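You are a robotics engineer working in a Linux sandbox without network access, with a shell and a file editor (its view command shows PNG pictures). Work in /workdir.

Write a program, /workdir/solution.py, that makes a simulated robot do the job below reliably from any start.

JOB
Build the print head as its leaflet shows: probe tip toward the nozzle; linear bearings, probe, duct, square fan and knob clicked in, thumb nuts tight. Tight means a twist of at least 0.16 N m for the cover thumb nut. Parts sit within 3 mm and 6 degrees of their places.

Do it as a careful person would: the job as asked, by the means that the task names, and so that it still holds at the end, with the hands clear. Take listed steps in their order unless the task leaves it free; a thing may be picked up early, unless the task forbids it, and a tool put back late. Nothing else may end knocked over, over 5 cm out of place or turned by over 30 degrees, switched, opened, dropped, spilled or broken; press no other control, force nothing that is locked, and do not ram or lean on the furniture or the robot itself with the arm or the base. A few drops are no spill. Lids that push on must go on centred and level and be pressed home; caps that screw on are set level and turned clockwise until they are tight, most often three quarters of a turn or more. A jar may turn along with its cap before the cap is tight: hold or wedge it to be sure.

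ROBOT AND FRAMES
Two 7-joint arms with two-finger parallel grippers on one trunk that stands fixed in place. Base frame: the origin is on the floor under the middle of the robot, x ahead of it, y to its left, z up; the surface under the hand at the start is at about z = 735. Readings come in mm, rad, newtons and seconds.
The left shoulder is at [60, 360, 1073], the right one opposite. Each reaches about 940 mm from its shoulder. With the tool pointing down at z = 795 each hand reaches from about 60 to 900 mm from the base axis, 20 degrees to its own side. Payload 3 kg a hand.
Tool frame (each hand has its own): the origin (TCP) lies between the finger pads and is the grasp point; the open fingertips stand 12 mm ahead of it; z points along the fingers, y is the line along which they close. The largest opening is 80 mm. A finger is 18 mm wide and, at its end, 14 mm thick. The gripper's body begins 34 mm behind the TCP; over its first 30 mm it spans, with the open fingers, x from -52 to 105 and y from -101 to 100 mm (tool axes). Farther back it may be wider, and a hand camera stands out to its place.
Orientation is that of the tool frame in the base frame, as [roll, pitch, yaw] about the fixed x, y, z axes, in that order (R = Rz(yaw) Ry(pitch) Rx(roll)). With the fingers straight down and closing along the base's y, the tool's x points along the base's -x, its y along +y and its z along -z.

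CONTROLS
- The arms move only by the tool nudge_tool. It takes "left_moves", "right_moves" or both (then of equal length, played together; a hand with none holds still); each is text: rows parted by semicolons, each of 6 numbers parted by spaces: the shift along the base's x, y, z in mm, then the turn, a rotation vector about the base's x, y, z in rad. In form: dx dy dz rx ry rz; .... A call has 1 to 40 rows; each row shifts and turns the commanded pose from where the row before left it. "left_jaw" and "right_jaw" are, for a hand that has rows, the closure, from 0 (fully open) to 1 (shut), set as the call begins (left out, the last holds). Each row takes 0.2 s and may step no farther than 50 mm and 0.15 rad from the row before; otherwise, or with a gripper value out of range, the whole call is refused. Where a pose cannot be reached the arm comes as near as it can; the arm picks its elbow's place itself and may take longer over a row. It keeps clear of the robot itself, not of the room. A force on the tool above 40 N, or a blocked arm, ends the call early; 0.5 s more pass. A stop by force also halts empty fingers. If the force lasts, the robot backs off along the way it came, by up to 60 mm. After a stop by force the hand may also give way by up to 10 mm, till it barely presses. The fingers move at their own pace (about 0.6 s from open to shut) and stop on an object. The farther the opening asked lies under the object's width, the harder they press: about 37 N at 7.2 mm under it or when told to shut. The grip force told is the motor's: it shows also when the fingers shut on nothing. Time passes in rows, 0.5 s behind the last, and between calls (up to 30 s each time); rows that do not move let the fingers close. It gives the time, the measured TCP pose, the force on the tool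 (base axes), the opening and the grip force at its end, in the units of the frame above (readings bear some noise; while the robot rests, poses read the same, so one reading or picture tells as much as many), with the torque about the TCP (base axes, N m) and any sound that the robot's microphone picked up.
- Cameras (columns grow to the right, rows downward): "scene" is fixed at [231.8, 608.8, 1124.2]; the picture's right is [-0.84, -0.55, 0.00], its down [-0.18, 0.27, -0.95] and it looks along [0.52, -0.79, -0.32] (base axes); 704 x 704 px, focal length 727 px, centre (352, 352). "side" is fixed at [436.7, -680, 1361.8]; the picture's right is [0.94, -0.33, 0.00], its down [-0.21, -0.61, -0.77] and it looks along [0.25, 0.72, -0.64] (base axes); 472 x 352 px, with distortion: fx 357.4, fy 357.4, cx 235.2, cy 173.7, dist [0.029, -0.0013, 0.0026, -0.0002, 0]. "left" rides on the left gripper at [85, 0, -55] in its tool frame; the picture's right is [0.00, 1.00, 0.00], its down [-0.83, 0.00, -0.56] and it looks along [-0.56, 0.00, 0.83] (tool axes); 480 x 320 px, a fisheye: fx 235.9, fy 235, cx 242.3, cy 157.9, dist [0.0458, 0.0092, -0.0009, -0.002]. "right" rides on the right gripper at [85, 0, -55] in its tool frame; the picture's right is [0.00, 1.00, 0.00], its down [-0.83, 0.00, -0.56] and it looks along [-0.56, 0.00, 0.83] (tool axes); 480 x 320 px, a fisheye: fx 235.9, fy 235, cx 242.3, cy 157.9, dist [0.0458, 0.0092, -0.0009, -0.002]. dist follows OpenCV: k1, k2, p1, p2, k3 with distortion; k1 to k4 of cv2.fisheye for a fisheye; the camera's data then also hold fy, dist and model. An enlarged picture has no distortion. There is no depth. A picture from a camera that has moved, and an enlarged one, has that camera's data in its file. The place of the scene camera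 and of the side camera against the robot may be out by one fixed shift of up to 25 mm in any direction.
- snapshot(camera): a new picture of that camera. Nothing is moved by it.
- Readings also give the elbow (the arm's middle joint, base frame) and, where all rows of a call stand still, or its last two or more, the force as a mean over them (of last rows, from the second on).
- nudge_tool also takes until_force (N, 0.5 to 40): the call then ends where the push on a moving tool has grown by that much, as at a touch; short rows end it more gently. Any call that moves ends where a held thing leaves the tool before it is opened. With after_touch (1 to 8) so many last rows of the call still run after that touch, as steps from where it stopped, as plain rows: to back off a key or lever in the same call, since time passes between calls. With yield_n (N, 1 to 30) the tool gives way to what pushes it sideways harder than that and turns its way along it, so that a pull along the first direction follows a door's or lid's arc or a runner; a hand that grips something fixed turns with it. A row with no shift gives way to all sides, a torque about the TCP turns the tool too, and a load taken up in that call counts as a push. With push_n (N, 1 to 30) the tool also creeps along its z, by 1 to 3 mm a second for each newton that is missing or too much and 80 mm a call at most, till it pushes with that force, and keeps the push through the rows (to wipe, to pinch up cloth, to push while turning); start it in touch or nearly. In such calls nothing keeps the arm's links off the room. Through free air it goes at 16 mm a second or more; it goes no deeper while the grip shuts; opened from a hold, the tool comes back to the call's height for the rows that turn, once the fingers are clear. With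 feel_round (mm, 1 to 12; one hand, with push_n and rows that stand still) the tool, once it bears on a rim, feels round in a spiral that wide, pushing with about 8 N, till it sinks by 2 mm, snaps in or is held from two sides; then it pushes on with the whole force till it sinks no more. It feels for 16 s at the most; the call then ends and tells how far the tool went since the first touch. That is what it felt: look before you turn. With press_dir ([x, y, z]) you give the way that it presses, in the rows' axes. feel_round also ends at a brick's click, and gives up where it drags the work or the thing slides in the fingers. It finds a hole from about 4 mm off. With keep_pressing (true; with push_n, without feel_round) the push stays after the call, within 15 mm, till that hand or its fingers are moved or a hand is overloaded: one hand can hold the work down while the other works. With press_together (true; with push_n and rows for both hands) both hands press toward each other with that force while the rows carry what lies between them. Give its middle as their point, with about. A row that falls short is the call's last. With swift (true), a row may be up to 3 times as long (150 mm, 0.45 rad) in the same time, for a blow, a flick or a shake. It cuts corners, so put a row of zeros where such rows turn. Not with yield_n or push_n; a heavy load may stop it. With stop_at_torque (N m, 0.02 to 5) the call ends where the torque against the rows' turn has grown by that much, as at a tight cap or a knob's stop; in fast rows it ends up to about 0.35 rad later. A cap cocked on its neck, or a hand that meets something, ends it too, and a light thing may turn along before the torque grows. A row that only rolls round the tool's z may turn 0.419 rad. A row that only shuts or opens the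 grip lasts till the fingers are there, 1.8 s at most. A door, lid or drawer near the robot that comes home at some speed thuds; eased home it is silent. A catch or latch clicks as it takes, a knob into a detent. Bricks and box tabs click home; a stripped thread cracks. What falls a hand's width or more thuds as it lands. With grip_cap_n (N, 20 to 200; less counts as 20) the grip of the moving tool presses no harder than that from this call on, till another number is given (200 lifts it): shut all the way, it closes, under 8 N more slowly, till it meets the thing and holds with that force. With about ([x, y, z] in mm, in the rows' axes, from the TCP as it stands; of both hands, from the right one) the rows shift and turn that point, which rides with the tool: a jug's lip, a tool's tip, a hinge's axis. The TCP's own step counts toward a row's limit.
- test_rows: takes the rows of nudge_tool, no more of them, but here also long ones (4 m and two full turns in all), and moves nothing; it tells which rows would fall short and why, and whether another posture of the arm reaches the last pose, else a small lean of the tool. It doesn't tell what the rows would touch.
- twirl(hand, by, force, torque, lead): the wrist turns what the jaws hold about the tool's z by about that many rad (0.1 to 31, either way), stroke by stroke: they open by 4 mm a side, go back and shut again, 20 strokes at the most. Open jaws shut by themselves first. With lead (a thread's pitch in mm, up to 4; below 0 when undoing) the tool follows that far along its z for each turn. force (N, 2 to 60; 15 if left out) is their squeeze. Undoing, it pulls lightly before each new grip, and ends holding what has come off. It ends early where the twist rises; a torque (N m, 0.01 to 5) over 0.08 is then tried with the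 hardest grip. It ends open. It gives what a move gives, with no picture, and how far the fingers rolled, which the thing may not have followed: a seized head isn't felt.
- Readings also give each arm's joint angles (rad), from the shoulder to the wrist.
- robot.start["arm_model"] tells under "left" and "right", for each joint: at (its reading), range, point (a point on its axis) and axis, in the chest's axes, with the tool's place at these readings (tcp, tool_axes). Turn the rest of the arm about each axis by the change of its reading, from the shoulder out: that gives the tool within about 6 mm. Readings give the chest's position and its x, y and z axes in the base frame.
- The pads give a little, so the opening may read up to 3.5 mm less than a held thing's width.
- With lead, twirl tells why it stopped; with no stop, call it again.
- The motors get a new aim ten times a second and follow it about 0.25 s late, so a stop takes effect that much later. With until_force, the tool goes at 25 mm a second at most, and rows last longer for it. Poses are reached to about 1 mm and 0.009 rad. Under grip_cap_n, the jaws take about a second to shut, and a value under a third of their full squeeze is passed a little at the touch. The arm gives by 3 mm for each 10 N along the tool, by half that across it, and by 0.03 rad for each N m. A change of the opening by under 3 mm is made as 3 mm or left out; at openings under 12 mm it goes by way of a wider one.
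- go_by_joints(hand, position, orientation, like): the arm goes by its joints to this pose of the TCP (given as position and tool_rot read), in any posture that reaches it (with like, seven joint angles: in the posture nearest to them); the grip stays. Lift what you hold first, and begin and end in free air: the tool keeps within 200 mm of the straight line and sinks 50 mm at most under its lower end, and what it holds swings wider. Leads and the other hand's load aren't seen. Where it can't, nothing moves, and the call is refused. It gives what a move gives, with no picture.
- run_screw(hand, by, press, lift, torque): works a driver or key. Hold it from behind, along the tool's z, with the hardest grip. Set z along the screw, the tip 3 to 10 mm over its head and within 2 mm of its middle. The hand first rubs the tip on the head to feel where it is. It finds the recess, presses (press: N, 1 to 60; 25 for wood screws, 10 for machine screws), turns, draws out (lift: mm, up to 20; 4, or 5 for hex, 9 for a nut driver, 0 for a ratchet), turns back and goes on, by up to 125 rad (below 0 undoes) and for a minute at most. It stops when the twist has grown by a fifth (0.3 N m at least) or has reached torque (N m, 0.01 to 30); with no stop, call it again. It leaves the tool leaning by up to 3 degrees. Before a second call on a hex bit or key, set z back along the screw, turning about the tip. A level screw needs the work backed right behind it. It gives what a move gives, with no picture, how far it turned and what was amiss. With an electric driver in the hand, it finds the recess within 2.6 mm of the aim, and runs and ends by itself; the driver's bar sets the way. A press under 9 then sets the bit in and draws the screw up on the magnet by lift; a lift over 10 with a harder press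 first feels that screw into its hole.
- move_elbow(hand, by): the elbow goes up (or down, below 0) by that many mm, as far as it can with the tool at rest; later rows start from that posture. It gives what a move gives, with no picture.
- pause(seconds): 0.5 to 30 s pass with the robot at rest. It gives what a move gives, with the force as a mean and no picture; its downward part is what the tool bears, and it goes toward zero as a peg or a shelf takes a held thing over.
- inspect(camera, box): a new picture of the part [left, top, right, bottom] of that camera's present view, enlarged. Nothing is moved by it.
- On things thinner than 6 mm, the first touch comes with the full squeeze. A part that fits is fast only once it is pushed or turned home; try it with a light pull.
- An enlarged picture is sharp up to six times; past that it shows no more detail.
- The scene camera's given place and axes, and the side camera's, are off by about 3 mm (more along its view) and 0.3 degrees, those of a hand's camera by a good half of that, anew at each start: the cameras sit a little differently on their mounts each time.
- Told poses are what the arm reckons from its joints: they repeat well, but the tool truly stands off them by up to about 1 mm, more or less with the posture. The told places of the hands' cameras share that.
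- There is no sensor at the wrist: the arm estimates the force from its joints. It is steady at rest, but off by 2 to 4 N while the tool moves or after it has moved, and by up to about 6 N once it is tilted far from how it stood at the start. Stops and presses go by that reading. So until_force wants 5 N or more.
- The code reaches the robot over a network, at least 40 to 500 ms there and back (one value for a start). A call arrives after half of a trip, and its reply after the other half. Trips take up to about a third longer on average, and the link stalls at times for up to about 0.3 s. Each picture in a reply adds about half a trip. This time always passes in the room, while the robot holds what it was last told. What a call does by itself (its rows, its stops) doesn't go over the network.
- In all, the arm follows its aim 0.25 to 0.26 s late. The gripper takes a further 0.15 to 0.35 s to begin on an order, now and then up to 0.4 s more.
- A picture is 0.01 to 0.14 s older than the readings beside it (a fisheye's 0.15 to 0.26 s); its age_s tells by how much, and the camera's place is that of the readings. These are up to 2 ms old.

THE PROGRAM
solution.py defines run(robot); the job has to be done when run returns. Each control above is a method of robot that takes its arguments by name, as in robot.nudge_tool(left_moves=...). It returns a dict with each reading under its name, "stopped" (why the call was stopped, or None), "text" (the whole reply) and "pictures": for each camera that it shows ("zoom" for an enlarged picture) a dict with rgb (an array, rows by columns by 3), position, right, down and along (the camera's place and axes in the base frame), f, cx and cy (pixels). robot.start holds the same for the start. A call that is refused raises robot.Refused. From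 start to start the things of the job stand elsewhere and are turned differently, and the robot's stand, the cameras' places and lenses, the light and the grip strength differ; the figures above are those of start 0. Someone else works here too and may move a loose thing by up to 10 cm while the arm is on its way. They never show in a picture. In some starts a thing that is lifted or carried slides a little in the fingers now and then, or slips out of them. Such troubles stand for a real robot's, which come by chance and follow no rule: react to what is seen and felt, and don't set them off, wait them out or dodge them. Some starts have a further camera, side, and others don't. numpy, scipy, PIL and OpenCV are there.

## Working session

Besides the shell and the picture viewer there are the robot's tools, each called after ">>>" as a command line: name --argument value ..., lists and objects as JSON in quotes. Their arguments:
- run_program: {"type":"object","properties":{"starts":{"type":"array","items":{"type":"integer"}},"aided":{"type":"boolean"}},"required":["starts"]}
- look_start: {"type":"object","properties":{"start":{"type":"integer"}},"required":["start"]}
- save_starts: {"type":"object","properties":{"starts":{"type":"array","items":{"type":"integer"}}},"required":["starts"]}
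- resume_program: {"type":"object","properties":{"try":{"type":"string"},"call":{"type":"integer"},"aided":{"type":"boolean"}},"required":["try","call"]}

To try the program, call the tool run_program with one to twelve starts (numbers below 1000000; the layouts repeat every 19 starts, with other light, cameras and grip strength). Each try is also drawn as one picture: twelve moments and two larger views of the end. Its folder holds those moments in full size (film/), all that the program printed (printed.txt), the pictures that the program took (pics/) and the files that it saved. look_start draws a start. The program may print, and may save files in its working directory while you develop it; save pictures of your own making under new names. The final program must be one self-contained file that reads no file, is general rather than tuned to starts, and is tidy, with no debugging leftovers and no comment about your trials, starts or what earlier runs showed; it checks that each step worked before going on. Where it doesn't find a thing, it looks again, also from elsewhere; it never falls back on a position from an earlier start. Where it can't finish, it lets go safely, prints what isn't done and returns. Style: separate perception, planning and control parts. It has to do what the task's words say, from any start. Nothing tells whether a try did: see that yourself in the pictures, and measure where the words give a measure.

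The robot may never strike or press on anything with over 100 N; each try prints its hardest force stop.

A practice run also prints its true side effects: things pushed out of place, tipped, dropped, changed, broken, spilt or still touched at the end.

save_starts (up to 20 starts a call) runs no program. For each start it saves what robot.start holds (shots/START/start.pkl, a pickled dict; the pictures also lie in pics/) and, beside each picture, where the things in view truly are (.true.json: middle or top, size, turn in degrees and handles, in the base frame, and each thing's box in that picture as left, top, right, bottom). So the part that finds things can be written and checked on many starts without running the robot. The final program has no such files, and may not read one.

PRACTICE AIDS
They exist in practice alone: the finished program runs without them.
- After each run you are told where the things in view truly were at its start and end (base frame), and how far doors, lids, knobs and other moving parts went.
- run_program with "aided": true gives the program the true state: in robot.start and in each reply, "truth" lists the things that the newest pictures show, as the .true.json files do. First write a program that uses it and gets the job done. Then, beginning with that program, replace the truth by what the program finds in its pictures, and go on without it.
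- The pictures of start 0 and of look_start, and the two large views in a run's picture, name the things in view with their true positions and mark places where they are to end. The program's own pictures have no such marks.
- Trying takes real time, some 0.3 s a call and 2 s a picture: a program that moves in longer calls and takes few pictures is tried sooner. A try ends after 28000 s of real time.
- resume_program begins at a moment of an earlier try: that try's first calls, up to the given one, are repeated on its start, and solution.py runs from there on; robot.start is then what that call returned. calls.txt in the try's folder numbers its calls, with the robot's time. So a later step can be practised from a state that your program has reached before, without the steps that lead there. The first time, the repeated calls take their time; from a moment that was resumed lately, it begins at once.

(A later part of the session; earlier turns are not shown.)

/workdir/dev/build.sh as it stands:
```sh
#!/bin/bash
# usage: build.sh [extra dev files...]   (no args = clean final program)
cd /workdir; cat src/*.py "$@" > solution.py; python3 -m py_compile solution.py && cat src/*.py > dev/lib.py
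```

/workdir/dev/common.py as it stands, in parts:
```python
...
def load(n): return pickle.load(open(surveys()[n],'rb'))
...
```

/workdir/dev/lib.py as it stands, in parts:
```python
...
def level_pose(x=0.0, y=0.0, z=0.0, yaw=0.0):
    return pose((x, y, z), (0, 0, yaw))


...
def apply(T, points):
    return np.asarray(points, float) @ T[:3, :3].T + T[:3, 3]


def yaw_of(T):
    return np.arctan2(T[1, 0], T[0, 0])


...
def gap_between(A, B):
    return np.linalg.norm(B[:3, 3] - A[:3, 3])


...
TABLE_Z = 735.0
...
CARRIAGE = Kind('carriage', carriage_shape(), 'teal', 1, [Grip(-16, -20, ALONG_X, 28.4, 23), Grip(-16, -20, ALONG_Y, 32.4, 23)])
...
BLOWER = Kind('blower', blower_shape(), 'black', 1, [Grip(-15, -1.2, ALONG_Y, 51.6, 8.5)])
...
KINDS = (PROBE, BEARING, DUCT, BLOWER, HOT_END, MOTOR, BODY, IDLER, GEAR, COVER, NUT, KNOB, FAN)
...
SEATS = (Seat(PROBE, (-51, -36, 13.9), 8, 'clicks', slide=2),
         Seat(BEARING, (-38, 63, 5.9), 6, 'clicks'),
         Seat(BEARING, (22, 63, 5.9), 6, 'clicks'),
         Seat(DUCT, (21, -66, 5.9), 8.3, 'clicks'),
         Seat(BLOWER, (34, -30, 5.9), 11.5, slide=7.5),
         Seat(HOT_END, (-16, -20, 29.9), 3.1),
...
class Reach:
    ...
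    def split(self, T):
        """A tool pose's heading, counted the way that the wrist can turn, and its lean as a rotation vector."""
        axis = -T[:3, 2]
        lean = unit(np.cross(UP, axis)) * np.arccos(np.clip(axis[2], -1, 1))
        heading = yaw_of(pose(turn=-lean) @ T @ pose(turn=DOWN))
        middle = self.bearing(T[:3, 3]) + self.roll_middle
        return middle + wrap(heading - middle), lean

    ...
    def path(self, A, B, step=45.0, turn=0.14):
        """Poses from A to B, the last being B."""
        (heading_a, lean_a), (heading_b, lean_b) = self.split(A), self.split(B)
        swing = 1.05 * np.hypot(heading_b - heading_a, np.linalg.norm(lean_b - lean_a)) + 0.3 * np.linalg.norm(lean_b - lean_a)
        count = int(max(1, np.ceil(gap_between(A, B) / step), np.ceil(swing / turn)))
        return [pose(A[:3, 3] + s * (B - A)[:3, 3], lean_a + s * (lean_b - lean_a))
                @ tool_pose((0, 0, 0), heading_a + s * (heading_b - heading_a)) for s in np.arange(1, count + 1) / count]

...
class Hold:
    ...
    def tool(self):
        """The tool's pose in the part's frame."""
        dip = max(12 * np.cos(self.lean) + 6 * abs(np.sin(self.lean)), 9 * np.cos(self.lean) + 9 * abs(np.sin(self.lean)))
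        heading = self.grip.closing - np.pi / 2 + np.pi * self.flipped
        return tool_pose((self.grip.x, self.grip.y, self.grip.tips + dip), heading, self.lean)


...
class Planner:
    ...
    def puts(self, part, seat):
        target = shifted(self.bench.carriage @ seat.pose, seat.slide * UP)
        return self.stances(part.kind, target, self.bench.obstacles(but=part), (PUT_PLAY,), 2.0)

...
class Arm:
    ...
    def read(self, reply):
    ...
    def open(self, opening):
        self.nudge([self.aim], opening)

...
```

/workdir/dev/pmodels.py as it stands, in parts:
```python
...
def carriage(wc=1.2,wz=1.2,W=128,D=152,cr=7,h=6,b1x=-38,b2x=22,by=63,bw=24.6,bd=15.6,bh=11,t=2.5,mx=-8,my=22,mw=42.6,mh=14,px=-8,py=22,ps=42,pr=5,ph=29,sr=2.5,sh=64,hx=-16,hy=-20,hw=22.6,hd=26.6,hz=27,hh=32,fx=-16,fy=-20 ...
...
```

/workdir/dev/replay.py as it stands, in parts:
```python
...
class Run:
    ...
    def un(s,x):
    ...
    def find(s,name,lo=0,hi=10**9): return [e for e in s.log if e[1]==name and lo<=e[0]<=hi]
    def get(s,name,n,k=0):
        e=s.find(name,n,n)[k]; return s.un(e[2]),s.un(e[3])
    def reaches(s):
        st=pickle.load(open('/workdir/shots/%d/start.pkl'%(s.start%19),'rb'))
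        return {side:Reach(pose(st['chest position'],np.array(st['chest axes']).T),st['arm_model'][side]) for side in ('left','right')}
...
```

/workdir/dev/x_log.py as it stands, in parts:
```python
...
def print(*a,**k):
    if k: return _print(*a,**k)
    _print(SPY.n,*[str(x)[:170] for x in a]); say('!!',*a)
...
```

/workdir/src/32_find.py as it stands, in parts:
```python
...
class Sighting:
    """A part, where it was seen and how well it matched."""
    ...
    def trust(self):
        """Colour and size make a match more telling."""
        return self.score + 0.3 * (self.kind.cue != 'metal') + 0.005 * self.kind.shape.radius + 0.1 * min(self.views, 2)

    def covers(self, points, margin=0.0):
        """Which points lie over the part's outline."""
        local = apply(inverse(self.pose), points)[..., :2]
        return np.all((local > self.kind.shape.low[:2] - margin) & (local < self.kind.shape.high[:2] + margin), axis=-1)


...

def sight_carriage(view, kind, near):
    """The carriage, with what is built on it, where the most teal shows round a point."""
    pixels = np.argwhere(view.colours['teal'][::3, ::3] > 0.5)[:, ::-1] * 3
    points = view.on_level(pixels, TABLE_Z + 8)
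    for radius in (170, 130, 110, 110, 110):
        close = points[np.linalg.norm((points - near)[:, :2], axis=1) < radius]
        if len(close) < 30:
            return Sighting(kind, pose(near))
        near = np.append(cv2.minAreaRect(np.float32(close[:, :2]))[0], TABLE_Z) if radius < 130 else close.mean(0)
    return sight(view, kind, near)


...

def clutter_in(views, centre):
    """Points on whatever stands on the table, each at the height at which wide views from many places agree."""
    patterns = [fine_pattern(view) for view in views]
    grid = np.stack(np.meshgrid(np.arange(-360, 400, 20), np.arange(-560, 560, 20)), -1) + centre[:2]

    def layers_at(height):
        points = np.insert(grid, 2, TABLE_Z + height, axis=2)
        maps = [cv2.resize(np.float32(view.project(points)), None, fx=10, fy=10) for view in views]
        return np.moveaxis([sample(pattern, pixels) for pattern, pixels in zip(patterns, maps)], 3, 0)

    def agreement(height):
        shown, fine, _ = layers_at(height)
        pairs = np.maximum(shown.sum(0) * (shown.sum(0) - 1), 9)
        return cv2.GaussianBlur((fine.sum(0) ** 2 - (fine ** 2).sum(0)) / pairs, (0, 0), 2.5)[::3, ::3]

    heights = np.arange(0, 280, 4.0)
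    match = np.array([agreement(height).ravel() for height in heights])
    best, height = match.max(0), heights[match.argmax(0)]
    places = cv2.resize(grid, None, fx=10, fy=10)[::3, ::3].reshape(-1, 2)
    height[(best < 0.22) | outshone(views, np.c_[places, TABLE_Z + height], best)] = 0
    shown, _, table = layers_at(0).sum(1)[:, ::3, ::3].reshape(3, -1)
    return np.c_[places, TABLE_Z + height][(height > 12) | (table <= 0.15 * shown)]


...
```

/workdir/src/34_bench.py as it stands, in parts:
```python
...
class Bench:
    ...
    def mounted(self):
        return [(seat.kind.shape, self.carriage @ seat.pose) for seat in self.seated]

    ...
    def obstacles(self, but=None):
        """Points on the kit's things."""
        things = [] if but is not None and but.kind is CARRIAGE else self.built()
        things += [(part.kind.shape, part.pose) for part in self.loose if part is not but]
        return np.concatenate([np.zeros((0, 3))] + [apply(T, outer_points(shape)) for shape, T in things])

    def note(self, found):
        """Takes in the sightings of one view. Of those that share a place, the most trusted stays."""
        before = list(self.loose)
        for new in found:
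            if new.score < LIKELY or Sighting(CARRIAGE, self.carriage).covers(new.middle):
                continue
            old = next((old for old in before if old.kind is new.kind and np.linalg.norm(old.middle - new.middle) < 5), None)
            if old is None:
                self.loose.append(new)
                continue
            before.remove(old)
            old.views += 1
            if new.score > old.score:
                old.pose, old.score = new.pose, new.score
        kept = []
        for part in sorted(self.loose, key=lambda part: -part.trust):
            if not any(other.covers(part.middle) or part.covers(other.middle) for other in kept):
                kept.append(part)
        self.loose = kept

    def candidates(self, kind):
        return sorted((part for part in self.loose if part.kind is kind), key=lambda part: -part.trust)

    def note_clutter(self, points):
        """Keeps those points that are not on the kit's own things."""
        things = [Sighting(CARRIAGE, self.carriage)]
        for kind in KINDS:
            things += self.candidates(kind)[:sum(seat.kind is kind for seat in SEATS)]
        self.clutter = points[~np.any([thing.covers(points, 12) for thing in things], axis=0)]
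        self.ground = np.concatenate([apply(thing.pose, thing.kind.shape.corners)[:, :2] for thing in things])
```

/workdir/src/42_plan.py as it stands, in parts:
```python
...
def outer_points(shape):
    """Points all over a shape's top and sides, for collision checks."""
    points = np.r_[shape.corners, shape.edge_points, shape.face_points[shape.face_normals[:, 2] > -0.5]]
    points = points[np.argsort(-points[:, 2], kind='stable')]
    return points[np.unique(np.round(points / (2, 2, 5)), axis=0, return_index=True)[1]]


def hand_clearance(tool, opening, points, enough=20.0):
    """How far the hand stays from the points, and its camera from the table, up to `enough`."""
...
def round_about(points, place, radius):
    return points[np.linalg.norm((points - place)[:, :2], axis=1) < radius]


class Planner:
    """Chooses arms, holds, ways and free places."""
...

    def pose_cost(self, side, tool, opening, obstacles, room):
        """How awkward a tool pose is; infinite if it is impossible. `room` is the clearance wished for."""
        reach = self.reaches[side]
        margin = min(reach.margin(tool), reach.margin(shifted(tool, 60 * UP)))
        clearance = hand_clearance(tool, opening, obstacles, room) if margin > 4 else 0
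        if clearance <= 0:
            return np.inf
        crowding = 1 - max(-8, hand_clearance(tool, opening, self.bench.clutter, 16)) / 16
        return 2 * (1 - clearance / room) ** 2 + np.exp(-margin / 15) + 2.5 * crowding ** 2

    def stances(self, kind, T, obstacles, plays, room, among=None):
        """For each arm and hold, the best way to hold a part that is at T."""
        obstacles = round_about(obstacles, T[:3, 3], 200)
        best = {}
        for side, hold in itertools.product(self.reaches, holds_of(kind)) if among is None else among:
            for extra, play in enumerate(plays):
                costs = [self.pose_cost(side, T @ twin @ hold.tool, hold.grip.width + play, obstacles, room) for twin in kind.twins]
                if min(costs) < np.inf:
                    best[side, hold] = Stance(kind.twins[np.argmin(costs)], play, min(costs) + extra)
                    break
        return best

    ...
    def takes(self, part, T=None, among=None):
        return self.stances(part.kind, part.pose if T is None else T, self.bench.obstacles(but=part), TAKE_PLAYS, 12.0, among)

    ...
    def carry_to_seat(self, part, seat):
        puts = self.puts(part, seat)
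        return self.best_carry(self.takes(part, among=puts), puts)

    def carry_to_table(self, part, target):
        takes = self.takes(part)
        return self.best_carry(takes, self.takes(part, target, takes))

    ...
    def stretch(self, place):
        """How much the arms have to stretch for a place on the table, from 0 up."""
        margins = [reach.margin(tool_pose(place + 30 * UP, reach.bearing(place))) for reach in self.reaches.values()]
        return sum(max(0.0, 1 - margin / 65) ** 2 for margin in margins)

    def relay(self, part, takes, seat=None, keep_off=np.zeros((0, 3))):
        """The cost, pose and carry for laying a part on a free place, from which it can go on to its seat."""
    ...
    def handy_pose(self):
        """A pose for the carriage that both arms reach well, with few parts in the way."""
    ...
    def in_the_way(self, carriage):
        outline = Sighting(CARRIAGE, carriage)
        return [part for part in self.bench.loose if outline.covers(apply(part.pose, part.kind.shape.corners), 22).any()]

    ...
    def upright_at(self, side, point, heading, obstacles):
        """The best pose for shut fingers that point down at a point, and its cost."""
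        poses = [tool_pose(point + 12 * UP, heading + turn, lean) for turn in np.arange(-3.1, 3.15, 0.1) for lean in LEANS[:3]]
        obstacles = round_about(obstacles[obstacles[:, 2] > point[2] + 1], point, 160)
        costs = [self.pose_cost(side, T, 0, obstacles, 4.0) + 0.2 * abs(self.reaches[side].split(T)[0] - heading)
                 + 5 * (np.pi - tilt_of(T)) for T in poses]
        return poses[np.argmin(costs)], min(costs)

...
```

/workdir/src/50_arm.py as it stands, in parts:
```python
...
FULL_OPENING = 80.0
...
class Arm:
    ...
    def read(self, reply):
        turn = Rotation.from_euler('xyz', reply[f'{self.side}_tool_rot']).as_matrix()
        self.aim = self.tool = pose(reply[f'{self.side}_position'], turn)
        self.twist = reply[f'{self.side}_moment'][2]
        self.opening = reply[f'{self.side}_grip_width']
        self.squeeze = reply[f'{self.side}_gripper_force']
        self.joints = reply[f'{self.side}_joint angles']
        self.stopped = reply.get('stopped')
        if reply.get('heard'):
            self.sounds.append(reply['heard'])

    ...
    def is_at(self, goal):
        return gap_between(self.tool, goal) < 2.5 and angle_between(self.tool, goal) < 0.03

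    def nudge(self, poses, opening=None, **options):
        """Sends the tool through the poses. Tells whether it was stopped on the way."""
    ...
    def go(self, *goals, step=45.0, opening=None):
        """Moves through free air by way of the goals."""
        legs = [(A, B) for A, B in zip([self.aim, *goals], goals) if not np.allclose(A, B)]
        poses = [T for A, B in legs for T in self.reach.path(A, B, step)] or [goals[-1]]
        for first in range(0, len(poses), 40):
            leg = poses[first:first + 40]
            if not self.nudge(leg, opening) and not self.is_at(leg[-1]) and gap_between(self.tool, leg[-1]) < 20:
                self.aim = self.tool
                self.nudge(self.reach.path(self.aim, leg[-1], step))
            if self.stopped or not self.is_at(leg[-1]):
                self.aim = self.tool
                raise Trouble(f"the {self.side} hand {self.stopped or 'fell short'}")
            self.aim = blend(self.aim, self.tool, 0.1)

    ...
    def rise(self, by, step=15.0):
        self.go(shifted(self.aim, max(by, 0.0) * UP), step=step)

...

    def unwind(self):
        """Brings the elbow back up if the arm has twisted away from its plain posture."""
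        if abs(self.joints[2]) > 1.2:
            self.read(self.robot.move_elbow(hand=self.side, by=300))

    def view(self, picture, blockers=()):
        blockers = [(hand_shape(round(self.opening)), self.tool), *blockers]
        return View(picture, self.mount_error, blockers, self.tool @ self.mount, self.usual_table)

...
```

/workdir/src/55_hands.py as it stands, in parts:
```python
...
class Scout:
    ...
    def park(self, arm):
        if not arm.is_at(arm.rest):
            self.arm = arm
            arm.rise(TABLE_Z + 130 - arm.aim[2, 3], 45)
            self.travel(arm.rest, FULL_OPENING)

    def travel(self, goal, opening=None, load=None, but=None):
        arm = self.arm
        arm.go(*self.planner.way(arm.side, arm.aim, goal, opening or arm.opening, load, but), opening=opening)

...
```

View /workdir/pics/a.png

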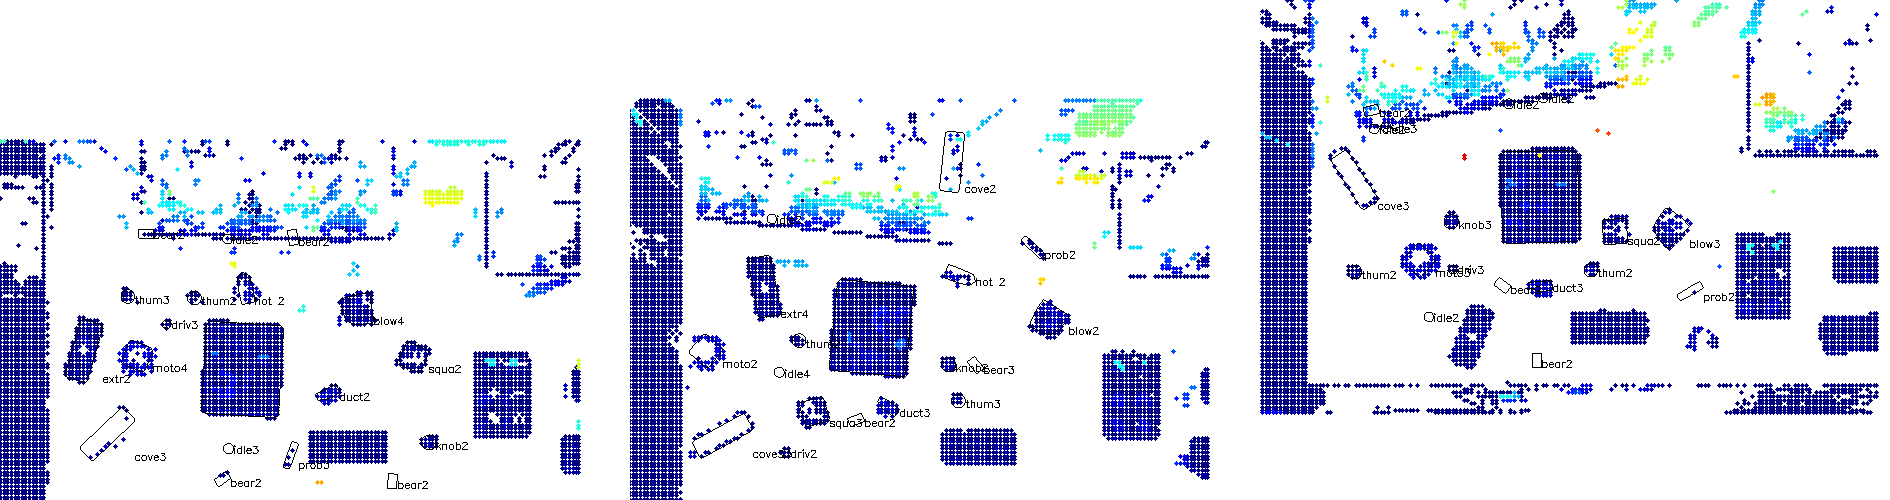

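```bash
cd /workdir && python3 - <<'EOF'
def sub(f,*pairs):
    s=open(f).read()
    for a,b in zip(pairs[::2],pairs[1::2]):
        assert s.count(a)==1,(f,a,s.count(a)); s=s.replace(a,b)
    open(f,'w').write(s)
open('dev/ed.py','w').write('''def sub(f,*pairs):
    f='/workdir/'+f; s=open(f).read()
    for a,b in zip(pairs[::2],pairs[1::2]):
        assert s.count(a)==1,(f,a,s.count(a)); s=s.replace(a,b)
    open(f,'w').write(s)
def between(f,a,b,new):
    f='/workdir/'+f; s=open(f).read(); i=s.index(a); j=s.index(b,i) if b else len(s)
    open(f,'w').write(s[:i]+new+s[j:])
''')
sub('src/32_find.py',"[(height > 12) | (table <= 0.15 * shown)]","[table <= np.where(height > 12, 0.9, 0.15) * shown]")
sub('src/34_bench.py',
"        things += [(part.kind.shape, part.pose) for part in self.loose if part is not but]",
"        things += [(part.kind.shape, part.pose) for part in self.parts() if part is not but]",
"other.covers(part.middle) or part.covers(other.middle) for","other.covers(part.middle, 5) or part.covers(other.middle, 5) for",
'''    def note_clutter(self, points):
        """Keeps those points that are not on the kit's own things."""
        things = [Sighting(CARRIAGE, self.carriage)]
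        for kind in KINDS:
            things += self.candidates(kind)[:sum(seat.kind is kind for seat in SEATS)]
''','''    def parts(self):
        """The most trusted sightings, as many of each kind as are still to be mounted."""
        wanted = [seat.kind for seat in SEATS if seat not in self.seated]
        return [part for kind in KINDS for part in self.candidates(kind)[:wanted.count(kind)]]

    def note_clutter(self, points):
        """Keeps those points that are not on the kit's own things."""
        things = [Sighting(CARRIAGE, self.carriage)] + self.parts()
''')
sub('src/32_find.py',"0.1 * min(self.views, 2)","0.3 * (1 - 1 / self.views)")
sub('src/42_plan.py',"for part in self.bench.loose if outline","for part in self.bench.parts() if outline",
"def pose_cost(self, side, tool, opening, obstacles, room):","def pose_cost(self, side, tool, opening, obstacles, clutter, room):",
"hand_clearance(tool, opening, self.bench.clutter, 16)","hand_clearance(tool, opening, clutter, 16)",
"        obstacles = round_about(obstacles, T[:3, 3], 200)\n","        near = [round_about(points, T[:3, 3], 200) for points in (obstacles, self.bench.clutter)]\n",
"hold.grip.width + play, obstacles, room)","hold.grip.width + play, *near, room)",
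"""        obstacles = round_about(obstacles[obstacles[:, 2] > point[2] + 1], point, 160)
        costs = [self.pose_cost(side, T, 0, obstacles, 4.0)""","""        near = [round_about(points[points[:, 2] > point[2] + 1], point, 160) for points in (obstacles, self.bench.clutter)]
        costs = [self.pose_cost(side, T, 0, *near, 4.0)""")
EOF
dev/build.sh dev/x_log.py; cat > dev/t14.py <<'EOF'
from replay import *
for name in sys.argv[1:]:
    r=Run(name); seat,b=r.un(r.find('mount')[0][2]); (views,c),_=r.get('clutter_in',r.find('clutter_in')[0][0])
    b.note([]); b.note_clutter(clutter_in(views,c)); P=Planner(r.reaches(),b)
    print(name,'stretch',P.stretch(b.carriage[:3,3]))
    if P.stretch(b.carriage[:3,3])>0.2:
        T=P.handy_pose(); print(T[:3,3],yaw_of(T),[p.kind.name for p in P.in_the_way(T)])
        for p in P.in_the_way(T):
            t=time.time(); cost,tg,c=P.relay(p,P.takes(p),keep_off=apply(T,outer_points(CARRIAGE.shape))); print(' relay',p.kind.name,round(cost,1),tg[:3,3],'%.1fs'%(time.time()-t)); p.pose=tg
        c=P.carry_to_table(Sighting(CARRIAGE,b.carriage),T); print(' carriage',c and (c.side,c.hold,c.cost)); b.carriage=T
    for seat in SEATS:
        t=time.time(); cs=b.candidates(seat.kind); p=cs[0]; c=P.carry_to_seat(p,seat)
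        print('  ',seat.kind.name,[round(q.trust,2) for q in cs[:3]],c and '%s g%d lean %.2f cost %.1f'%(c.side,seat.kind.grips.index(c.hold.grip),c.hold.lean,c.cost),'%.1fs'%(time.time()-t))
        b.loose.remove(p); b.seated.append(seat)
EOF
cd dev; python3 t14.py 022_start4 022_start14 022_start0 | sed 's/np.float64//g'; sed -n 133,142p ../runs/022_start14/calls2.txt | cut -c1-420
```

```text
022_start4 stretch 0.0
   probe [(1.43)] left g0 lean 0.00 cost 0.1 0.1s
   bearing [(1.11), (1.07), (0.94)] left g0 lean -0.15 cost 1.2 0.1s
   bearing [(1.07), (0.94), (0.85)] left g0 lean 0.00 cost 2.1 0.1s
   duct [(1.48)] left g0 lean 0.00 cost 0.0 0.1s
   blower [(1.52)] right g0 lean 0.15 cost 1.3 0.0s
   hot end [(1.5)] left g0 lean 0.00 cost 0.3 0.1s
   motor [(1.42)] left g0 lean 0.00 cost 0.0 0.1s
   extruder body [(1.64)] right g0 lean -0.15 cost 0.7 0.0s
   idler wheel [(1.2), (0.7), (0.66)] right g0 lean 0.00 cost 0.1 1.0s
   drive gear [(1.5)] left g0 lean 0.00 cost 0.8 1.0s
   cover [(1.74), (1.03)] right g0 lean 0.00 cost 0.0 0.0s
   thumb nut [(1.51), (1.31)] left g0 lean 0.00 cost 0.0 0.4s
   thumb nut [(1.31)] left g0 lean 0.00 cost 0.0 0.9s
   knob [(1.49)] left g0 lean 0.00 cost 0.0 0.5s
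   square fan [(1.41)] right g0 lean 0.00 cost 0.0 0.1s
022_start14 stretch 0.0
   probe [(1.37)] right g0 lean 0.00 cost 0.0 0.0s
   bearing [(1.24), (1.18), (0.88)] right g0 lean 0.00 cost 0.1 0.1s
   bearing [(1.18), (0.88), (0.87)] left g0 lean 0.00 cost 0.3 0.1s
   duct [(1.59)] right g0 lean 0.00 cost 0.0 0.1s
   blower [(1.47)] right g0 lean 0.00 cost 0.5 0.0s
   hot end [(1.51)] right g0 lean 0.00 cost 0.6 0.0s
   motor [(1.3), (0.64)] left g0 lean 0.00 cost 0.0 0.1s
   extruder body [(1.73)] left g0 lean 0.15 cost 0.6 0.0s
   idler wheel [(1.19), (0.7), (0.67)] left g0 lean 0.00 cost 0.1 0.9s
   drive gear [(1.46), (0.84)] right g0 lean 0.00 cost 0.8 0.7s
   cover [(1.73), (1.19), (1.08)] right g0 lean 0.00 cost 0.0 0.0s
   thumb nut [(1.54), (1.31)] left g0 lean 0.00 cost 0.0 0.6s
   thumb nut [(1.31)] left g0 lean 0.00 cost 0.0 1.0s
   knob [(1.46)] right g0 lean 0.00 cost 0.0 1.0s
   square fan [(1.43)] left g0 lean 0.00 cost 0.0 0.1s
022_start0 stretch 3.226285432411168
[662.98 -46.24 735.  ] -1.9480867093024714 ['bearing', 'duct']
 relay bearing 0.0 [593.42 185.89 735.  ] 0.6s
 relay duct 0.0 [524.05 -14.73 735.  ] 1.4s
 carriage ('right', Hold(grip=Grip(x=-16, y=-20, closing=0.0, width=28.4, tips=23, cost=0.0), flipped=False, lean=0.0), (0.1290690922999162))
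   probe [(1.15)] right g0 lean 0.00 cost 0.0 0.1s
   bearing [(1.12), (1.07), (0.9)] right g0 lean 0.00 cost 0.9 0.0s
   bearing [(1.07), (0.9), (0.9)] right g0 lean 0.00 cost 0.3 0.0s
   duct [(1.49)] right g0 lean 0.00 cost 0.0 0.1s
   blower [(1.49)] None 0.0s
   hot end [(1.29)] right g0 lean 0.00 cost 0.0 0.0s
   motor [(1.33)] left g0 lean 0.00 cost 0.1 0.1s
   extruder body [(1.49)] right g0 lean 0.00 cost 0.5 0.0s
   idler wheel [(1.13), (0.79), (0.76)] right g0 lean 0.00 cost 0.1 0.6s
   drive gear [(1.48)] right g0 lean 0.00 cost 0.8 1.1s
   cover [(1.7), (1.12), (1.06)] left g0 lean 0.00 cost 0.1 0.0s
   thumb nut [(1.38), (1.34)] left g0 lean 0.00 cost 0.0 0.3s
   thumb nut [(1.34)] right g0 lean 0.00 cost 0.2 1.0s
   knob [(1.47), (0.8)] left g0 lean 0.00 cost 0.1 0.7s
   square fan [(1.38)] right g0 lean 0.00 cost 0.0 0.1s
133 t212 nudge l {'t_moves': 5} [487.1, -32.5, 824.8] F [0.2, -0.7, -0.3] Mz -0.09 w 28.0 0.1 q [0.4 0.5 0.4 0.9] | 
134 t214 nudge l {'eft_jaw': 0.0, 't_moves': 1} [487.2, -32.5, 824.7] F [0.2, -0.9, -0.4] Mz -0.09 w 80.0 0.0 q [0.4 0.5 0.4 0.9] | 
135 inspect left
136 t215 nudge l {'t_moves': 1} [487.7, -32.4, 865.0] F [-0.4, -0.4, -0.5] Mz 0.03 w 80.0 0.0 q [0.3 0.4 0.4 0.9] | 
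137 t219 nudge l {'eft_jaw': 0.0, 't_moves': 17} [349.5, 570.3, 1041.9] F [0.0, -0.6, 0.8] Mz 0.05 w 80.0 0.0 q [-0.4 -0.6 -0.3 -0.2] | 
138 t221 nudge r {'t_moves': 9} [464.6, -206.8, 1030.3] F [-2.6, 1.3, 0.5] Mz 0.15 w 79.6 0.1 q [-1.1  0.1  1.5  0. ] | 
139 t222 nudge r {'t_moves': 1} [465.5, -213.0, 1028.6] F [-4.3, -0.1, 2.2] Mz 0.11 w 79.6 0.0 q [-1.1  0.1  1.5  0.1] | 
140 t223 nudge r {'ght_jaw': 0.0, 't_moves': 1} [465.8, -213.2, 1028.6] F [-1.6, -1.7, 1.8] Mz 0.01 w 79.6 0.1 q [-1.1  0.1  1.5  0.1] | 
141 t224 nudge r {'t_moves': 1} [465.8, -213.0, 1039.1] F [-4.6, -1.0, 0.1] Mz -0.04 w 79.6 0.0 q [-1.1 -0.   1.4 -0. ] | 
142 t224 move_ r {'hand': 'right', 'by': 300} [465.7, -212.7, 1038.9] F [-4.1, 0.0, 0.8] Mz -0.05 w 79.6 0.0 q [-1.1 -0.   1.4 -0. ] | right hand out of reach, approached as far as the arm can: row 1
```

```bash
cd /workdir && cat > dev/qs.py <<'EOF'
import re,sys
f,side=sys.argv[1:3]; lo,hi=map(int,sys.argv[3:5]); last=None
for l in open('/workdir/runs/%s/calls2.txt'%f):
    m=re.match(r'(\d+) t(\d+) (\S+) (\w) \{.*\} (\[.*?\]) F.* q (\[.*?\])',l)
    if m and m[4]==side and lo<=int(m[1])<=hi:
        q=[float(x) for x in m[6][1:-1].split()]
        if last is None or max(abs(a-b) for a,b in zip(q[:3],last))>0.25: print(m[1],[round(x) for x in eval(m[5])],q); last=q
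EOF
python3 dev/qs.py 022_start14 r 0 230; python3 - <<'EOF'
import pickle,numpy as np
np.set_printoptions(precision=2,suppress=True,linewidth=200)
m=pickle.load(open('/workdir/shots/14/start.pkl','rb'))['arm_model']
for s in m:
    print(s)
    for k in ('at','range','point','axis'): print(' ',k,np.round(m[s][k],2).tolist())
EOF
```

```text
1 [544, -316, 1060] [0.0, -0.2, 0.1, 0.1]
2 [350, -570, 1043] [-0.3, -0.6, -0.3, -0.2]
16 [516, -29, 1020] [0.3, 0.3, 0.4, 0.1]
18 [571, 12, 929] [0.4, 0.8, 0.3, 0.1]
20 [486, 26, 915] [0.5, 0.3, 0.2, 1.2]
22 [518, -74, 911] [0.2, 0.2, 0.4, -0.6]
24 [596, -24, 923] [0.1, 0.5, 0.5, -1.8]
27 [298, -310, 1020] [-0.2, -0.8, 0.4, -0.2]
30 [440, -311, 1014] [-0.3, -0.3, 0.5, -0.1]
33 [610, -308, 1013] [-0.4, 0.2, 0.5, 0.1]
36 [614, -130, 1014] [-0.1, 0.4, 0.6, 0.1]
39 [449, -138, 1014] [-0.2, -0.2, 0.7, -0.1]
42 [288, -151, 1014] [0.1, -0.7, 0.6, -0.3]
46 [349, -569, 1044] [-0.7, -0.6, 0.0, -0.3]
67 [716, -240, 859] [-0.1, 0.7, 0.4, -0.4]
75 [603, -56, 827] [-0.2, 0.7, 0.7, -2.1]
94 [466, -142, 861] [-0.3, 0.2, 0.8, -1.5]
99 [350, -570, 1043] [-1.1, -0.6, 0.5, -0.6]
138 [465, -207, 1030] [-1.1, 0.1, 1.5, 0.0]
145 [495, -223, 861] [-1.7, -0.3, 2.1, 0.1]
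148 [455, -213, 770] [-1.9, -0.5, 2.5, -0.1]
153 [492, 28, 834] [-0.3, 0.9, 1.1, -1.6]
173 [622, 6, 829] [0.0, 0.8, 0.6, 1.0]
189 [533, -274, 860] [-1.1, 0.6, 1.2, -1.7]
192 [578, -307, 769] [-0.9, 0.8, 0.9, -1.7]
197 [588, 15, 833] [-0.1, 0.8, 0.8, -0.4]
225 [351, -570, 1043] [-1.1, -0.6, 0.5, -0.6]
left
  at [0.15, 0.13, 0.07, 2.11, -0.01, 0.9, 0.24]
  range [[-2.86, 2.86], [-1.73, 1.73], [-2.86, 2.86], [0.1, 3.04], [-2.86, 2.86], [-0.58, 3.12], [-3.65, 2.08]]
  point [[60.0, 360.0, 0.0], [60.0, 360.0, 0.0], [101.7, 353.5, 313.2], [181.4, 334.9, 302.2], [523.5, 253.8, 127.2], [523.5, 253.8, 127.2], [609.0, 233.2, 20.1]]
  axis [[0.0, 0.0, -1.0], [0.15, 0.99, 0.0], [-0.13, 0.02, -0.99], [0.23, 0.97, -0.01], [-0.76, 0.18, 0.62], [0.23, 0.97, -0.0], [0.0, 0.0, 1.0]]
right
  at [0.02, -0.17, 0.06, 2.29, 0.01, 1.02, 0.08]
  range [[-2.86, 2.86], [-1.73, 1.73], [-2.86, 2.86], [0.1, 3.04], [-2.86, 2.86], [-0.58, 3.12], [-3.65, 2.08]]
  point [[60.0, -360.0, 0.0], [60.0, -360.0, 0.0], [6.0, -361.3, 311.4], [87.0, -354.0, 325.4], [455.9, -323.0, 194.2], [455.9, -323.0, 194.2], [543.5, -315.9, 87.2]]
  axis [[0.0, 0.0, 1.0], [-0.02, 1.0, 0.0], [-0.17, -0.0, 0.99], [-0.09, 1.0, -0.01], [0.85, 0.07, -0.52], [-0.08, 1.0, -0.0], [-0.0, -0.0, -1.0]]
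```

```bash
cd /workdir && python3 dev/qs.py 022_start4 r 60 330 | paste - - ; echo; python3 dev/qs.py 022_start4 l 60 330 | paste - -; cat dev/x_move.py | head -20; tail -n 12 runs/021_start7/calls2.txt | cut -c1-330
```

```text
113 [334, 53, 863] [0.3, 0.3, 0.7, 0.6]	116 [304, 29, 771] [0.5, 0.5, 0.4, 0.9]
121 [547, -30, 835] [0.1, 0.5, 0.5, 0.9]	136 [350, -569, 1043] [-0.5, -0.6, -0.1, -0.3]
163 [590, -224, 849] [-0.2, 0.4, 0.4, 1.6]	171 [456, -23, 834] [-0.0, 0.5, 0.7, -0.3]
185 [350, -570, 1043] [-0.9, -0.6, 0.2, -0.4]	210 [514, 193, 887] [0.3, 0.8, 0.7, 0.0]
218 [509, 2, 866] [-0.2, 0.6, 0.9, -0.5]	233 [350, -570, 1042] [-1.2, -0.7, 0.6, -0.7]
257 [382, 46, 858] [-1.0, -0.8, 1.9, -0.5]	260 [353, 18, 764] [-1.1, -0.8, 2.2, -0.6]
265 [511, 18, 829] [-1.6, -0.7, 2.3, -2.0]	280 [350, -571, 1042] [-1.4, -0.8, 0.7, -0.8]

62 [257, 302, 1026] [-0.1, -0.9, 0.3, -0.2]	65 [334, -104, 840] [0.4, 0.6, 0.7, -0.3]
73 [451, 50, 831] [0.1, 0.4, 0.6, -0.4]	90 [296, -294, 862] [0.7, 0.8, 0.7, -0.1]
98 [551, 31, 834] [0.2, 0.5, 0.4, 0.8]	112 [350, 570, 1044] [-0.5, -0.6, -0.2, -0.2]
137 [410, -166, 866] [0.7, 0.5, 0.3, -1.5]	142 [445, -146, 750] [0.7, 0.8, 0.3, -1.5]
145 [423, -14, 830] [0.4, 0.4, 0.4, -2.2]	161 [351, 570, 1040] [-0.8, -0.6, 0.2, -0.4]
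186 [579, -18, 864] [0.1, 0.6, 0.5, -2.0]	189 [609, -14, 771] [0.2, 0.9, 0.4, -2.0]
194 [468, 11, 833] [0.5, 0.4, 0.2, 0.8]	209 [350, 570, 1043] [-0.2, -0.6, -0.4, -0.1]
234 [494, 266, 868] [0.9, 0.2, -0.7, -3.3]	237 [494, 267, 774] [0.7, 0.4, -0.4, -3.5]
250 [509, -21, 779] [0.9, 0.6, -0.1, -1.3]	256 [349, 571, 1042] [-0.0, -0.7, -0.6, 0.0]
281 [568, 83, 861] [0.8, 0.4, -0.3, -1.0]	318 [350, 570, 1043] [-0.1, -0.7, -0.5, -0.0]
np.set_printoptions(precision=2,suppress=True,linewidth=200)
def run(robot):
    arms={s:Arm(robot,s) for s in ('left','right')}
    def f(t): print(t,'%.0f'%a.reply['time_s'],a.tool[:3,3].round(),np.array(a.reply[a.side+'_joint angles']),np.round(a.reply[a.side+'_elbow']))
    for a in arms.values(): a.go(a.rest); f('rest')
    a=arms['right']
    for p,h in (((500,-30,880),0.6),((500,-30,880),2.3),((500,-30,880),0.6),((500,-30,880),-2.5),((500,-30,880),0.6),((300,-345,880),0),((500,-30,880),0.6),((600,-260,880),-2.5),((420,140,880),2.5),((300,-60,880),-1)):
        try: a.go(tool_pose(p,h))
        except Trouble as e: print(e)
        f(h)
    a.read(robot.move_elbow(hand='right',by=300)); f('elbow')
    a.go(tool_pose((500,-30,880),0.6)); f('go')
    a.read(robot.move_elbow(hand='right',by=300)); f('elbow')
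    a.go(tool_pose((500,-100,1000),0.6)); f('go')
    for p,h in (((500,-100,1000),0.6),((420,140,950),2.5),((300,-345,950),-2)):
        T=tool_pose(p,h); b=a.reach.bearing(T[:3,3])
        try: a.read(robot.go_by_joints(hand='right',position=list(T[:3,3]),orientation=list(Rotation.from_matrix(T[:3,:3]).as_euler('xyz')),like=[b,0,0,2.1,0,1.0,h-b])); f('joints')
        except robot.Refused as e: print('refused',e)tail: cannot open 'runs/021_start7/calls2.txt' for reading: No such file or directory
```

```bash
cd /workdir/dev && python3 - <<'EOF'
from ed import *
between('src/50_arm.py',"            leg = poses[first:first + 40]\n","            if self.stopped or not self.is_at(leg[-1]):",'''            leg = poses[first:first + 40]
            self.nudge(leg, opening)
            for lagging in (True, False, True):
                if not self.stopped and not self.is_at(leg[-1]) and gap_between(self.tool, leg[-1]) < 20:
                    self.aim = self.aim if lagging else self.tool
                    self.nudge(self.reach.path(self.aim, leg[-1], step))
''')
between('src/50_arm.py',"    def unwind(self):","    def view(",'''    def unwind(self):
        """Brings the elbow back up if it has swung out to the side."""
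        bearing = self.reach.bearing(self.tool[:3, 3])
        if abs((self.elbow - self.reach.shoulder) @ (-np.sin(bearing), np.cos(bearing), 0)) > 80:
            self.read(self.robot.move_elbow(hand=self.side, by=300))

''')
sub('src/50_arm.py',"self.joints = reply[f'{self.side}_joint angles']","self.elbow = reply[f'{self.side}_elbow']")
sub('src/55_hands.py',"""        if not arm.is_at(arm.rest):
            self.arm = arm
            arm.rise(TABLE_Z + 130 - arm.aim[2, 3], 45)
            self.travel(arm.rest, FULL_OPENING)
""","""        if gap_between(arm.tool, arm.rest) > 20:
            self.arm = arm
            arm.rise(TABLE_Z + 130 - arm.aim[2, 3], 45)
            self.travel(arm.rest, FULL_OPENING)
            arm.unwind()
""")
EOF
./build.sh dev/x_log.py; cat > t15.py <<'EOF'
from replay import *
r=Run('022_start0'); seat,b=r.un(r.find('mount')[0][2]); b.clutter=np.zeros((0,3)); b.note([]); P=Planner(r.reaches(),b)
b.carriage=level_pose(662.98,-46.24,735,-1.948); b.seated=list(SEATS[:4]); p=b.candidates(BLOWER)[0]; print(p.middle,yaw_of(p.pose))
for d in (P.takes(p),P.puts(p,SEATS[4])): print([(s[0],h.flipped,h.lean,round(float(v.cost),1)) for (s,h),v in d.items()])
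t=time.time(); print(P.relay(p,P.takes(p),SEATS[4])[:2],time.time()-t)
EOF
python3 t15.py
```

```text
[ 722.21 -280.29  742.4 ] 0.7825601415557423
[('r', False, 0.0, 0.0), ('r', False, 0.15, 0.0), ('r', False, -0.15, 0.0), ('r', False, 0.3, 0.0), ('r', False, -0.3, 0.0), ('r', False, 0.45, 0.0), ('r', False, -0.45, 0.0)]
[('l', False, 0.0, 0.5), ('l', False, -0.15, 0.4), ('l', False, -0.3, 0.5), ('l', False, -0.45, 0.5), ('l', True, 0.0, 0.9), ('l', True, 0.15, 0.7), ('l', True, 0.3, 0.7), ('l', True, 0.45, 0.6), ('r', True, 0.0, 0.5), ('r', True, 0.15, 0.4), ('r', True, 0.3, 0.5), ('r', True, 0.45, 0.5)]
(np.float64(0.5023213959492808), array([[  -0.71,   -0.71,    0.  ,  518.11],
       [   0.71,   -0.71,    0.  , -235.48],
       [   0.  ,    0.  ,    1.  ,  735.  ],
       [   0.  ,    0.  ,    0.  ,    1.  ]])) 0.2815835475921631
```

>>> run_program --starts '[14,0,4]'

```text
start 14: the program ran to its end; ended at 980 s after 688 calls; force stops 0; side effects: none; picture: runs/023_start14/film.png
truly, at the start (base frame, mm): head carriage middle [553.0, -1.0, 767.0], turned 85.0 degrees; extruder motor middle [515.0, 274.0, 763.0], turned -41.0 degrees; extruder body middle [621.0, 179.0, 744.0], turned 11.0 degrees; drive gear middle [347.0, 142.0, 742.0], turned 32.0 degrees; idler wheel middle [480.0, 154.0, 740.0], turned 11.0 degrees; extruder cover middle [377.0, 248.0, 738.0], turned 119.0 degrees; hot end middle [641.0, -149.0, 743.0], turned -20.0 degrees; round blower middle [563.0, -296.0, 742.0], turned 146.0 degrees; cover thumb nut middle [532.0, 123.0, 741.0], turned -81.0 degrees; cover thumb nut middle [435.0, -142.0, 741.0], turned -179.0 degrees; feed knob middle [494.0, -128.0, 740.0], turned -161.0 degrees; square fan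 middle [414.0, 97.0, 740.0], turned -163.0 degrees; air duct middle [424.0, -28.0, 746.0], turned -126.0 degrees; bed probe middle [683.0, -270.0, 741.0], turned -43.0 degrees; linear bearing middle [402.0, 26.0, 742.0], turned -70.0 degrees; linear bearing middle [497.0, -172.0, 742.0], turned 16.0 degrees
truly, at the end (base frame, mm): head carriage middle [580.0, -67.0, 767.0], turned 8.0 degrees; extruder motor middle [570.0, -46.0, 769.0], turned -173.0 degrees; extruder body middle [570.0, -46.0, 774.0], turned 7.0 degrees; drive gear middle [570.0, -46.0, 774.0], turned 28.0 degrees; idler wheel middle [553.0, -48.0, 776.0], turned -40.0 degrees; extruder cover middle [570.0, -46.0, 786.0], turned 7.0 degrees; hot end middle [569.0, -102.0, 773.0], turned 7.0 degrees; round blower middle [619.0, -93.0, 748.0], turned 8.0 degrees; cover thumb nut middle [532.0, 123.0, 741.0], turned -81.0 degrees; cover thumb nut middle [528.0, -52.0, 796.0], turned 20.0 degrees; feed knob middle [370.0, -28.0, 740.0], turned -56.0 degrees; square fan middle [414.0, 97.0, 740.0], turned -163.0 degrees; air duct middle [602.0, -131.0, 753.0], turned 8.0 degrees; bed probe middle [535.0, -110.0, 755.0], turned 8.0 degrees; linear bearing middle [535.0, -10.0, 748.0], turned 8.0 degrees; linear bearing middle [594.0, -2.0, 748.0], turned 8.0 degrees
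124 Trying again: the bearing is not where it was seen
166 Trying again: the carriage was not where it had been
175 Trying again: the carriage was not where it had been
313 Trying again: the drive gear is not where it was seen
467 Trying again: the carriage was not where it had been
498 Trying again: the carriage was not where it had been
529 Trying again: the carriage was not where it had been
560 Trying again: the carriage was not where it had been
591 Trying again: the carriage was not where it had been
622 Trying again: the carriage was not where it had been
654 Trying again: the carriage was not where it had been
685 Gave up: the carriage was not where it had been
688 Not mounted: thumb nut, thumb nut, knob, square fan
real 1945 cpu 68

start 0: the program ran to its end; ended at 1309 s after 1000 calls; force stops 0; side effects: none; picture: runs/023_start0/film.png
truly, at the start (base frame, mm): head carriage middle [772.0, -65.0, 767.0], turned -89.0 degrees; extruder motor middle [667.0, 136.0, 763.0], turned -132.0 degrees; extruder body middle [540.0, 48.0, 744.0], turned 159.0 degrees; drive gear middle [651.0, 78.0, 742.0], turned 97.0 degrees; idler wheel middle [573.0, 120.0, 740.0], turned 176.0 degrees; extruder cover middle [802.0, 244.0, 738.0], turned 32.0 degrees; hot end middle [536.0, -344.0, 743.0], turned -14.0 degrees; round blower middle [720.0, -280.0, 742.0], turned 45.0 degrees; cover thumb nut middle [651.0, -151.0, 741.0], turned 43.0 degrees; cover thumb nut middle [647.0, 243.0, 741.0], turned 88.0 degrees; feed knob middle [732.0, 81.0, 740.0], turned 45.0 degrees; square fan middle [716.0, -190.0, 740.0], turned 3.0 degrees; air duct middle [623.0, -67.0, 746.0], turned -85.0 degrees; bed probe middle [614.0, -318.0, 741.0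], turned 33.0 degrees; linear bearing middle [625.0, -2.0, 742.0], turned -132.0 degrees; linear bearing middle [501.0, -62.0, 742.0], turned -1.0 degrees
truly, at the end (base frame, mm): head carriage middle [699.0, 50.0, 767.0], turned 120.0 degrees; extruder motor middle [684.0, 32.0, 769.0], turned 30.0 degrees; extruder body middle [684.0, 32.0, 774.0], turned 119.0 degrees; drive gear middle [684.0, 32.0, 774.0], turned -32.0 degrees; idler wheel middle [692.0, 17.0, 776.0], turned 92.0 degrees; extruder cover middle [684.0, 32.0, 786.0], turned 119.0 degrees; hot end middle [736.0, 52.0, 773.0], turned 120.0 degrees; round blower middle [709.0, 95.0, 748.0], turned 120.0 degrees; cover thumb nut middle [637.0, -154.0, 741.0], turned 64.0 degrees; cover thumb nut middle [705.0, -5.0, 796.0], turned -122.0 degrees; feed knob middle [864.0, 39.0, 740.0], turned 152.0 degrees; square fan middle [716.0, -190.0, 740.0], turned 3.0 degrees; air duct middle [750.0, 94.0, 753.0], turned 120.0 degrees; bed probe middle [756.0, 23.0, 755.0], turned 121.0 degrees; linear bearing middle [663.0, -15.0, 748.0], turned 120.0 degrees; linear bearing middle [633.0, 37.0, 748.0], turned 120.0 degrees
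124 Trying again: the probe is not where it was seen
251 Trying again: the blower is not where it was seen
671 Trying again: the carriage was not where it had been
722 Trying again: the carriage was not where it had been
753 Trying again: the carriage was not where it had been
784 Trying again: the carriage was not where it had been
843 Trying again: the carriage was not where it had been
874 Trying again: the carriage was not where it had been
966 Trying again: the carriage was not where it had been
997 Gave up: the carriage was not where it had been
1000 Not mounted: thumb nut, thumb nut, knob, square fan
real 3049 cpu 72

start 4: the program ran to its end; ended at 1202 s after 729 calls; force stops 0; side effects: none; picture: runs/023_start4/film.png
truly, at the start (base frame, mm): head carriage middle [484.0, -4.0, 767.0], turned -93.0 degrees; extruder motor middle [507.0, 171.0, 763.0], turned 69.0 degrees; extruder body middle [516.0, 261.0, 744.0], turned 164.0 degrees; drive gear middle [561.0, 123.0, 742.0], turned 178.0 degrees; idler wheel middle [354.0, 19.0, 740.0], turned 5.0 degrees; extruder cover middle [378.0, 221.0, 738.0], turned -46.0 degrees; hot end middle [622.0, -9.0, 743.0], turned 104.0 degrees; round blower middle [583.0, -195.0, 742.0], turned 97.0 degrees; cover thumb nut middle [607.0, 188.0, 741.0], turned 125.0 degrees; cover thumb nut middle [603.0, 77.0, 741.0], turned 120.0 degrees; feed knob middle [362.0, -314.0, 740.0], turned 47.0 degrees; square fan middle [504.0, -288.0, 740.0], turned 157.0 degrees; air duct middle [444.0, -146.0, 746.0], turned -62.0 degrees; bed probe middle [341.0, -84.0, 741.0], turned -109.0 degrees; linear bearing middle [298.0, -254.0, 742.0], turned -5.0 degrees; linear bearing middle [303.0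, 30.0, 742.0], turned -54.0 degrees
truly, at the end (base frame, mm): head carriage middle [472.0, 6.0, 767.0], turned -120.0 degrees; extruder motor middle [495.0, 2.0, 769.0], turned 60.0 degrees; extruder body middle [495.0, 2.0, 774.0], turned -119.0 degrees; drive gear middle [495.0, 2.0, 774.0], turned 138.0 degrees; idler wheel middle [504.0, 17.0, 776.0], turned 34.0 degrees; extruder cover middle [495.0, 2.0, 786.0], turned -119.0 degrees; hot end middle [452.0, 36.0, 773.0], turned -119.0 degrees; round blower middle [428.0, -9.0, 748.0], turned -120.0 degrees; cover thumb nut middle [516.0, 38.0, 796.0], turned 57.0 degrees; cover thumb nut middle [664.0, -20.0, 741.0], turned -92.0 degrees; feed knob middle [362.0, -314.0, 740.0], turned 47.0 degrees; square fan middle [504.0, -288.0, 740.0], turned 157.0 degrees; air duct middle [409.0, 27.0, 753.0], turned -120.0 degrees; bed probe middle [466.0, 68.0, 755.0], turned -120.0 degrees; linear bearing middle [546.0, 8.0, 748.0], turned 60.0 degrees; linear bearing middle [516.0, -44.0, 748.0], turned 60.0 degrees
447 Trying again: the carriage was not where it had been
488 Trying again: the carriage was not where it had been
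519 Trying again: the carriage was not where it had been
561 Trying again: the carriage was not where it had been
613 Trying again: the carriage was not where it had been
644 Trying again: the carriage was not where it had been
685 Trying again: the carriage was not where it had been
726 Gave up: the carriage was not where it had been
729 Not mounted: thumb nut, thumb nut, knob, square fan
real 2717 cpu 62
```

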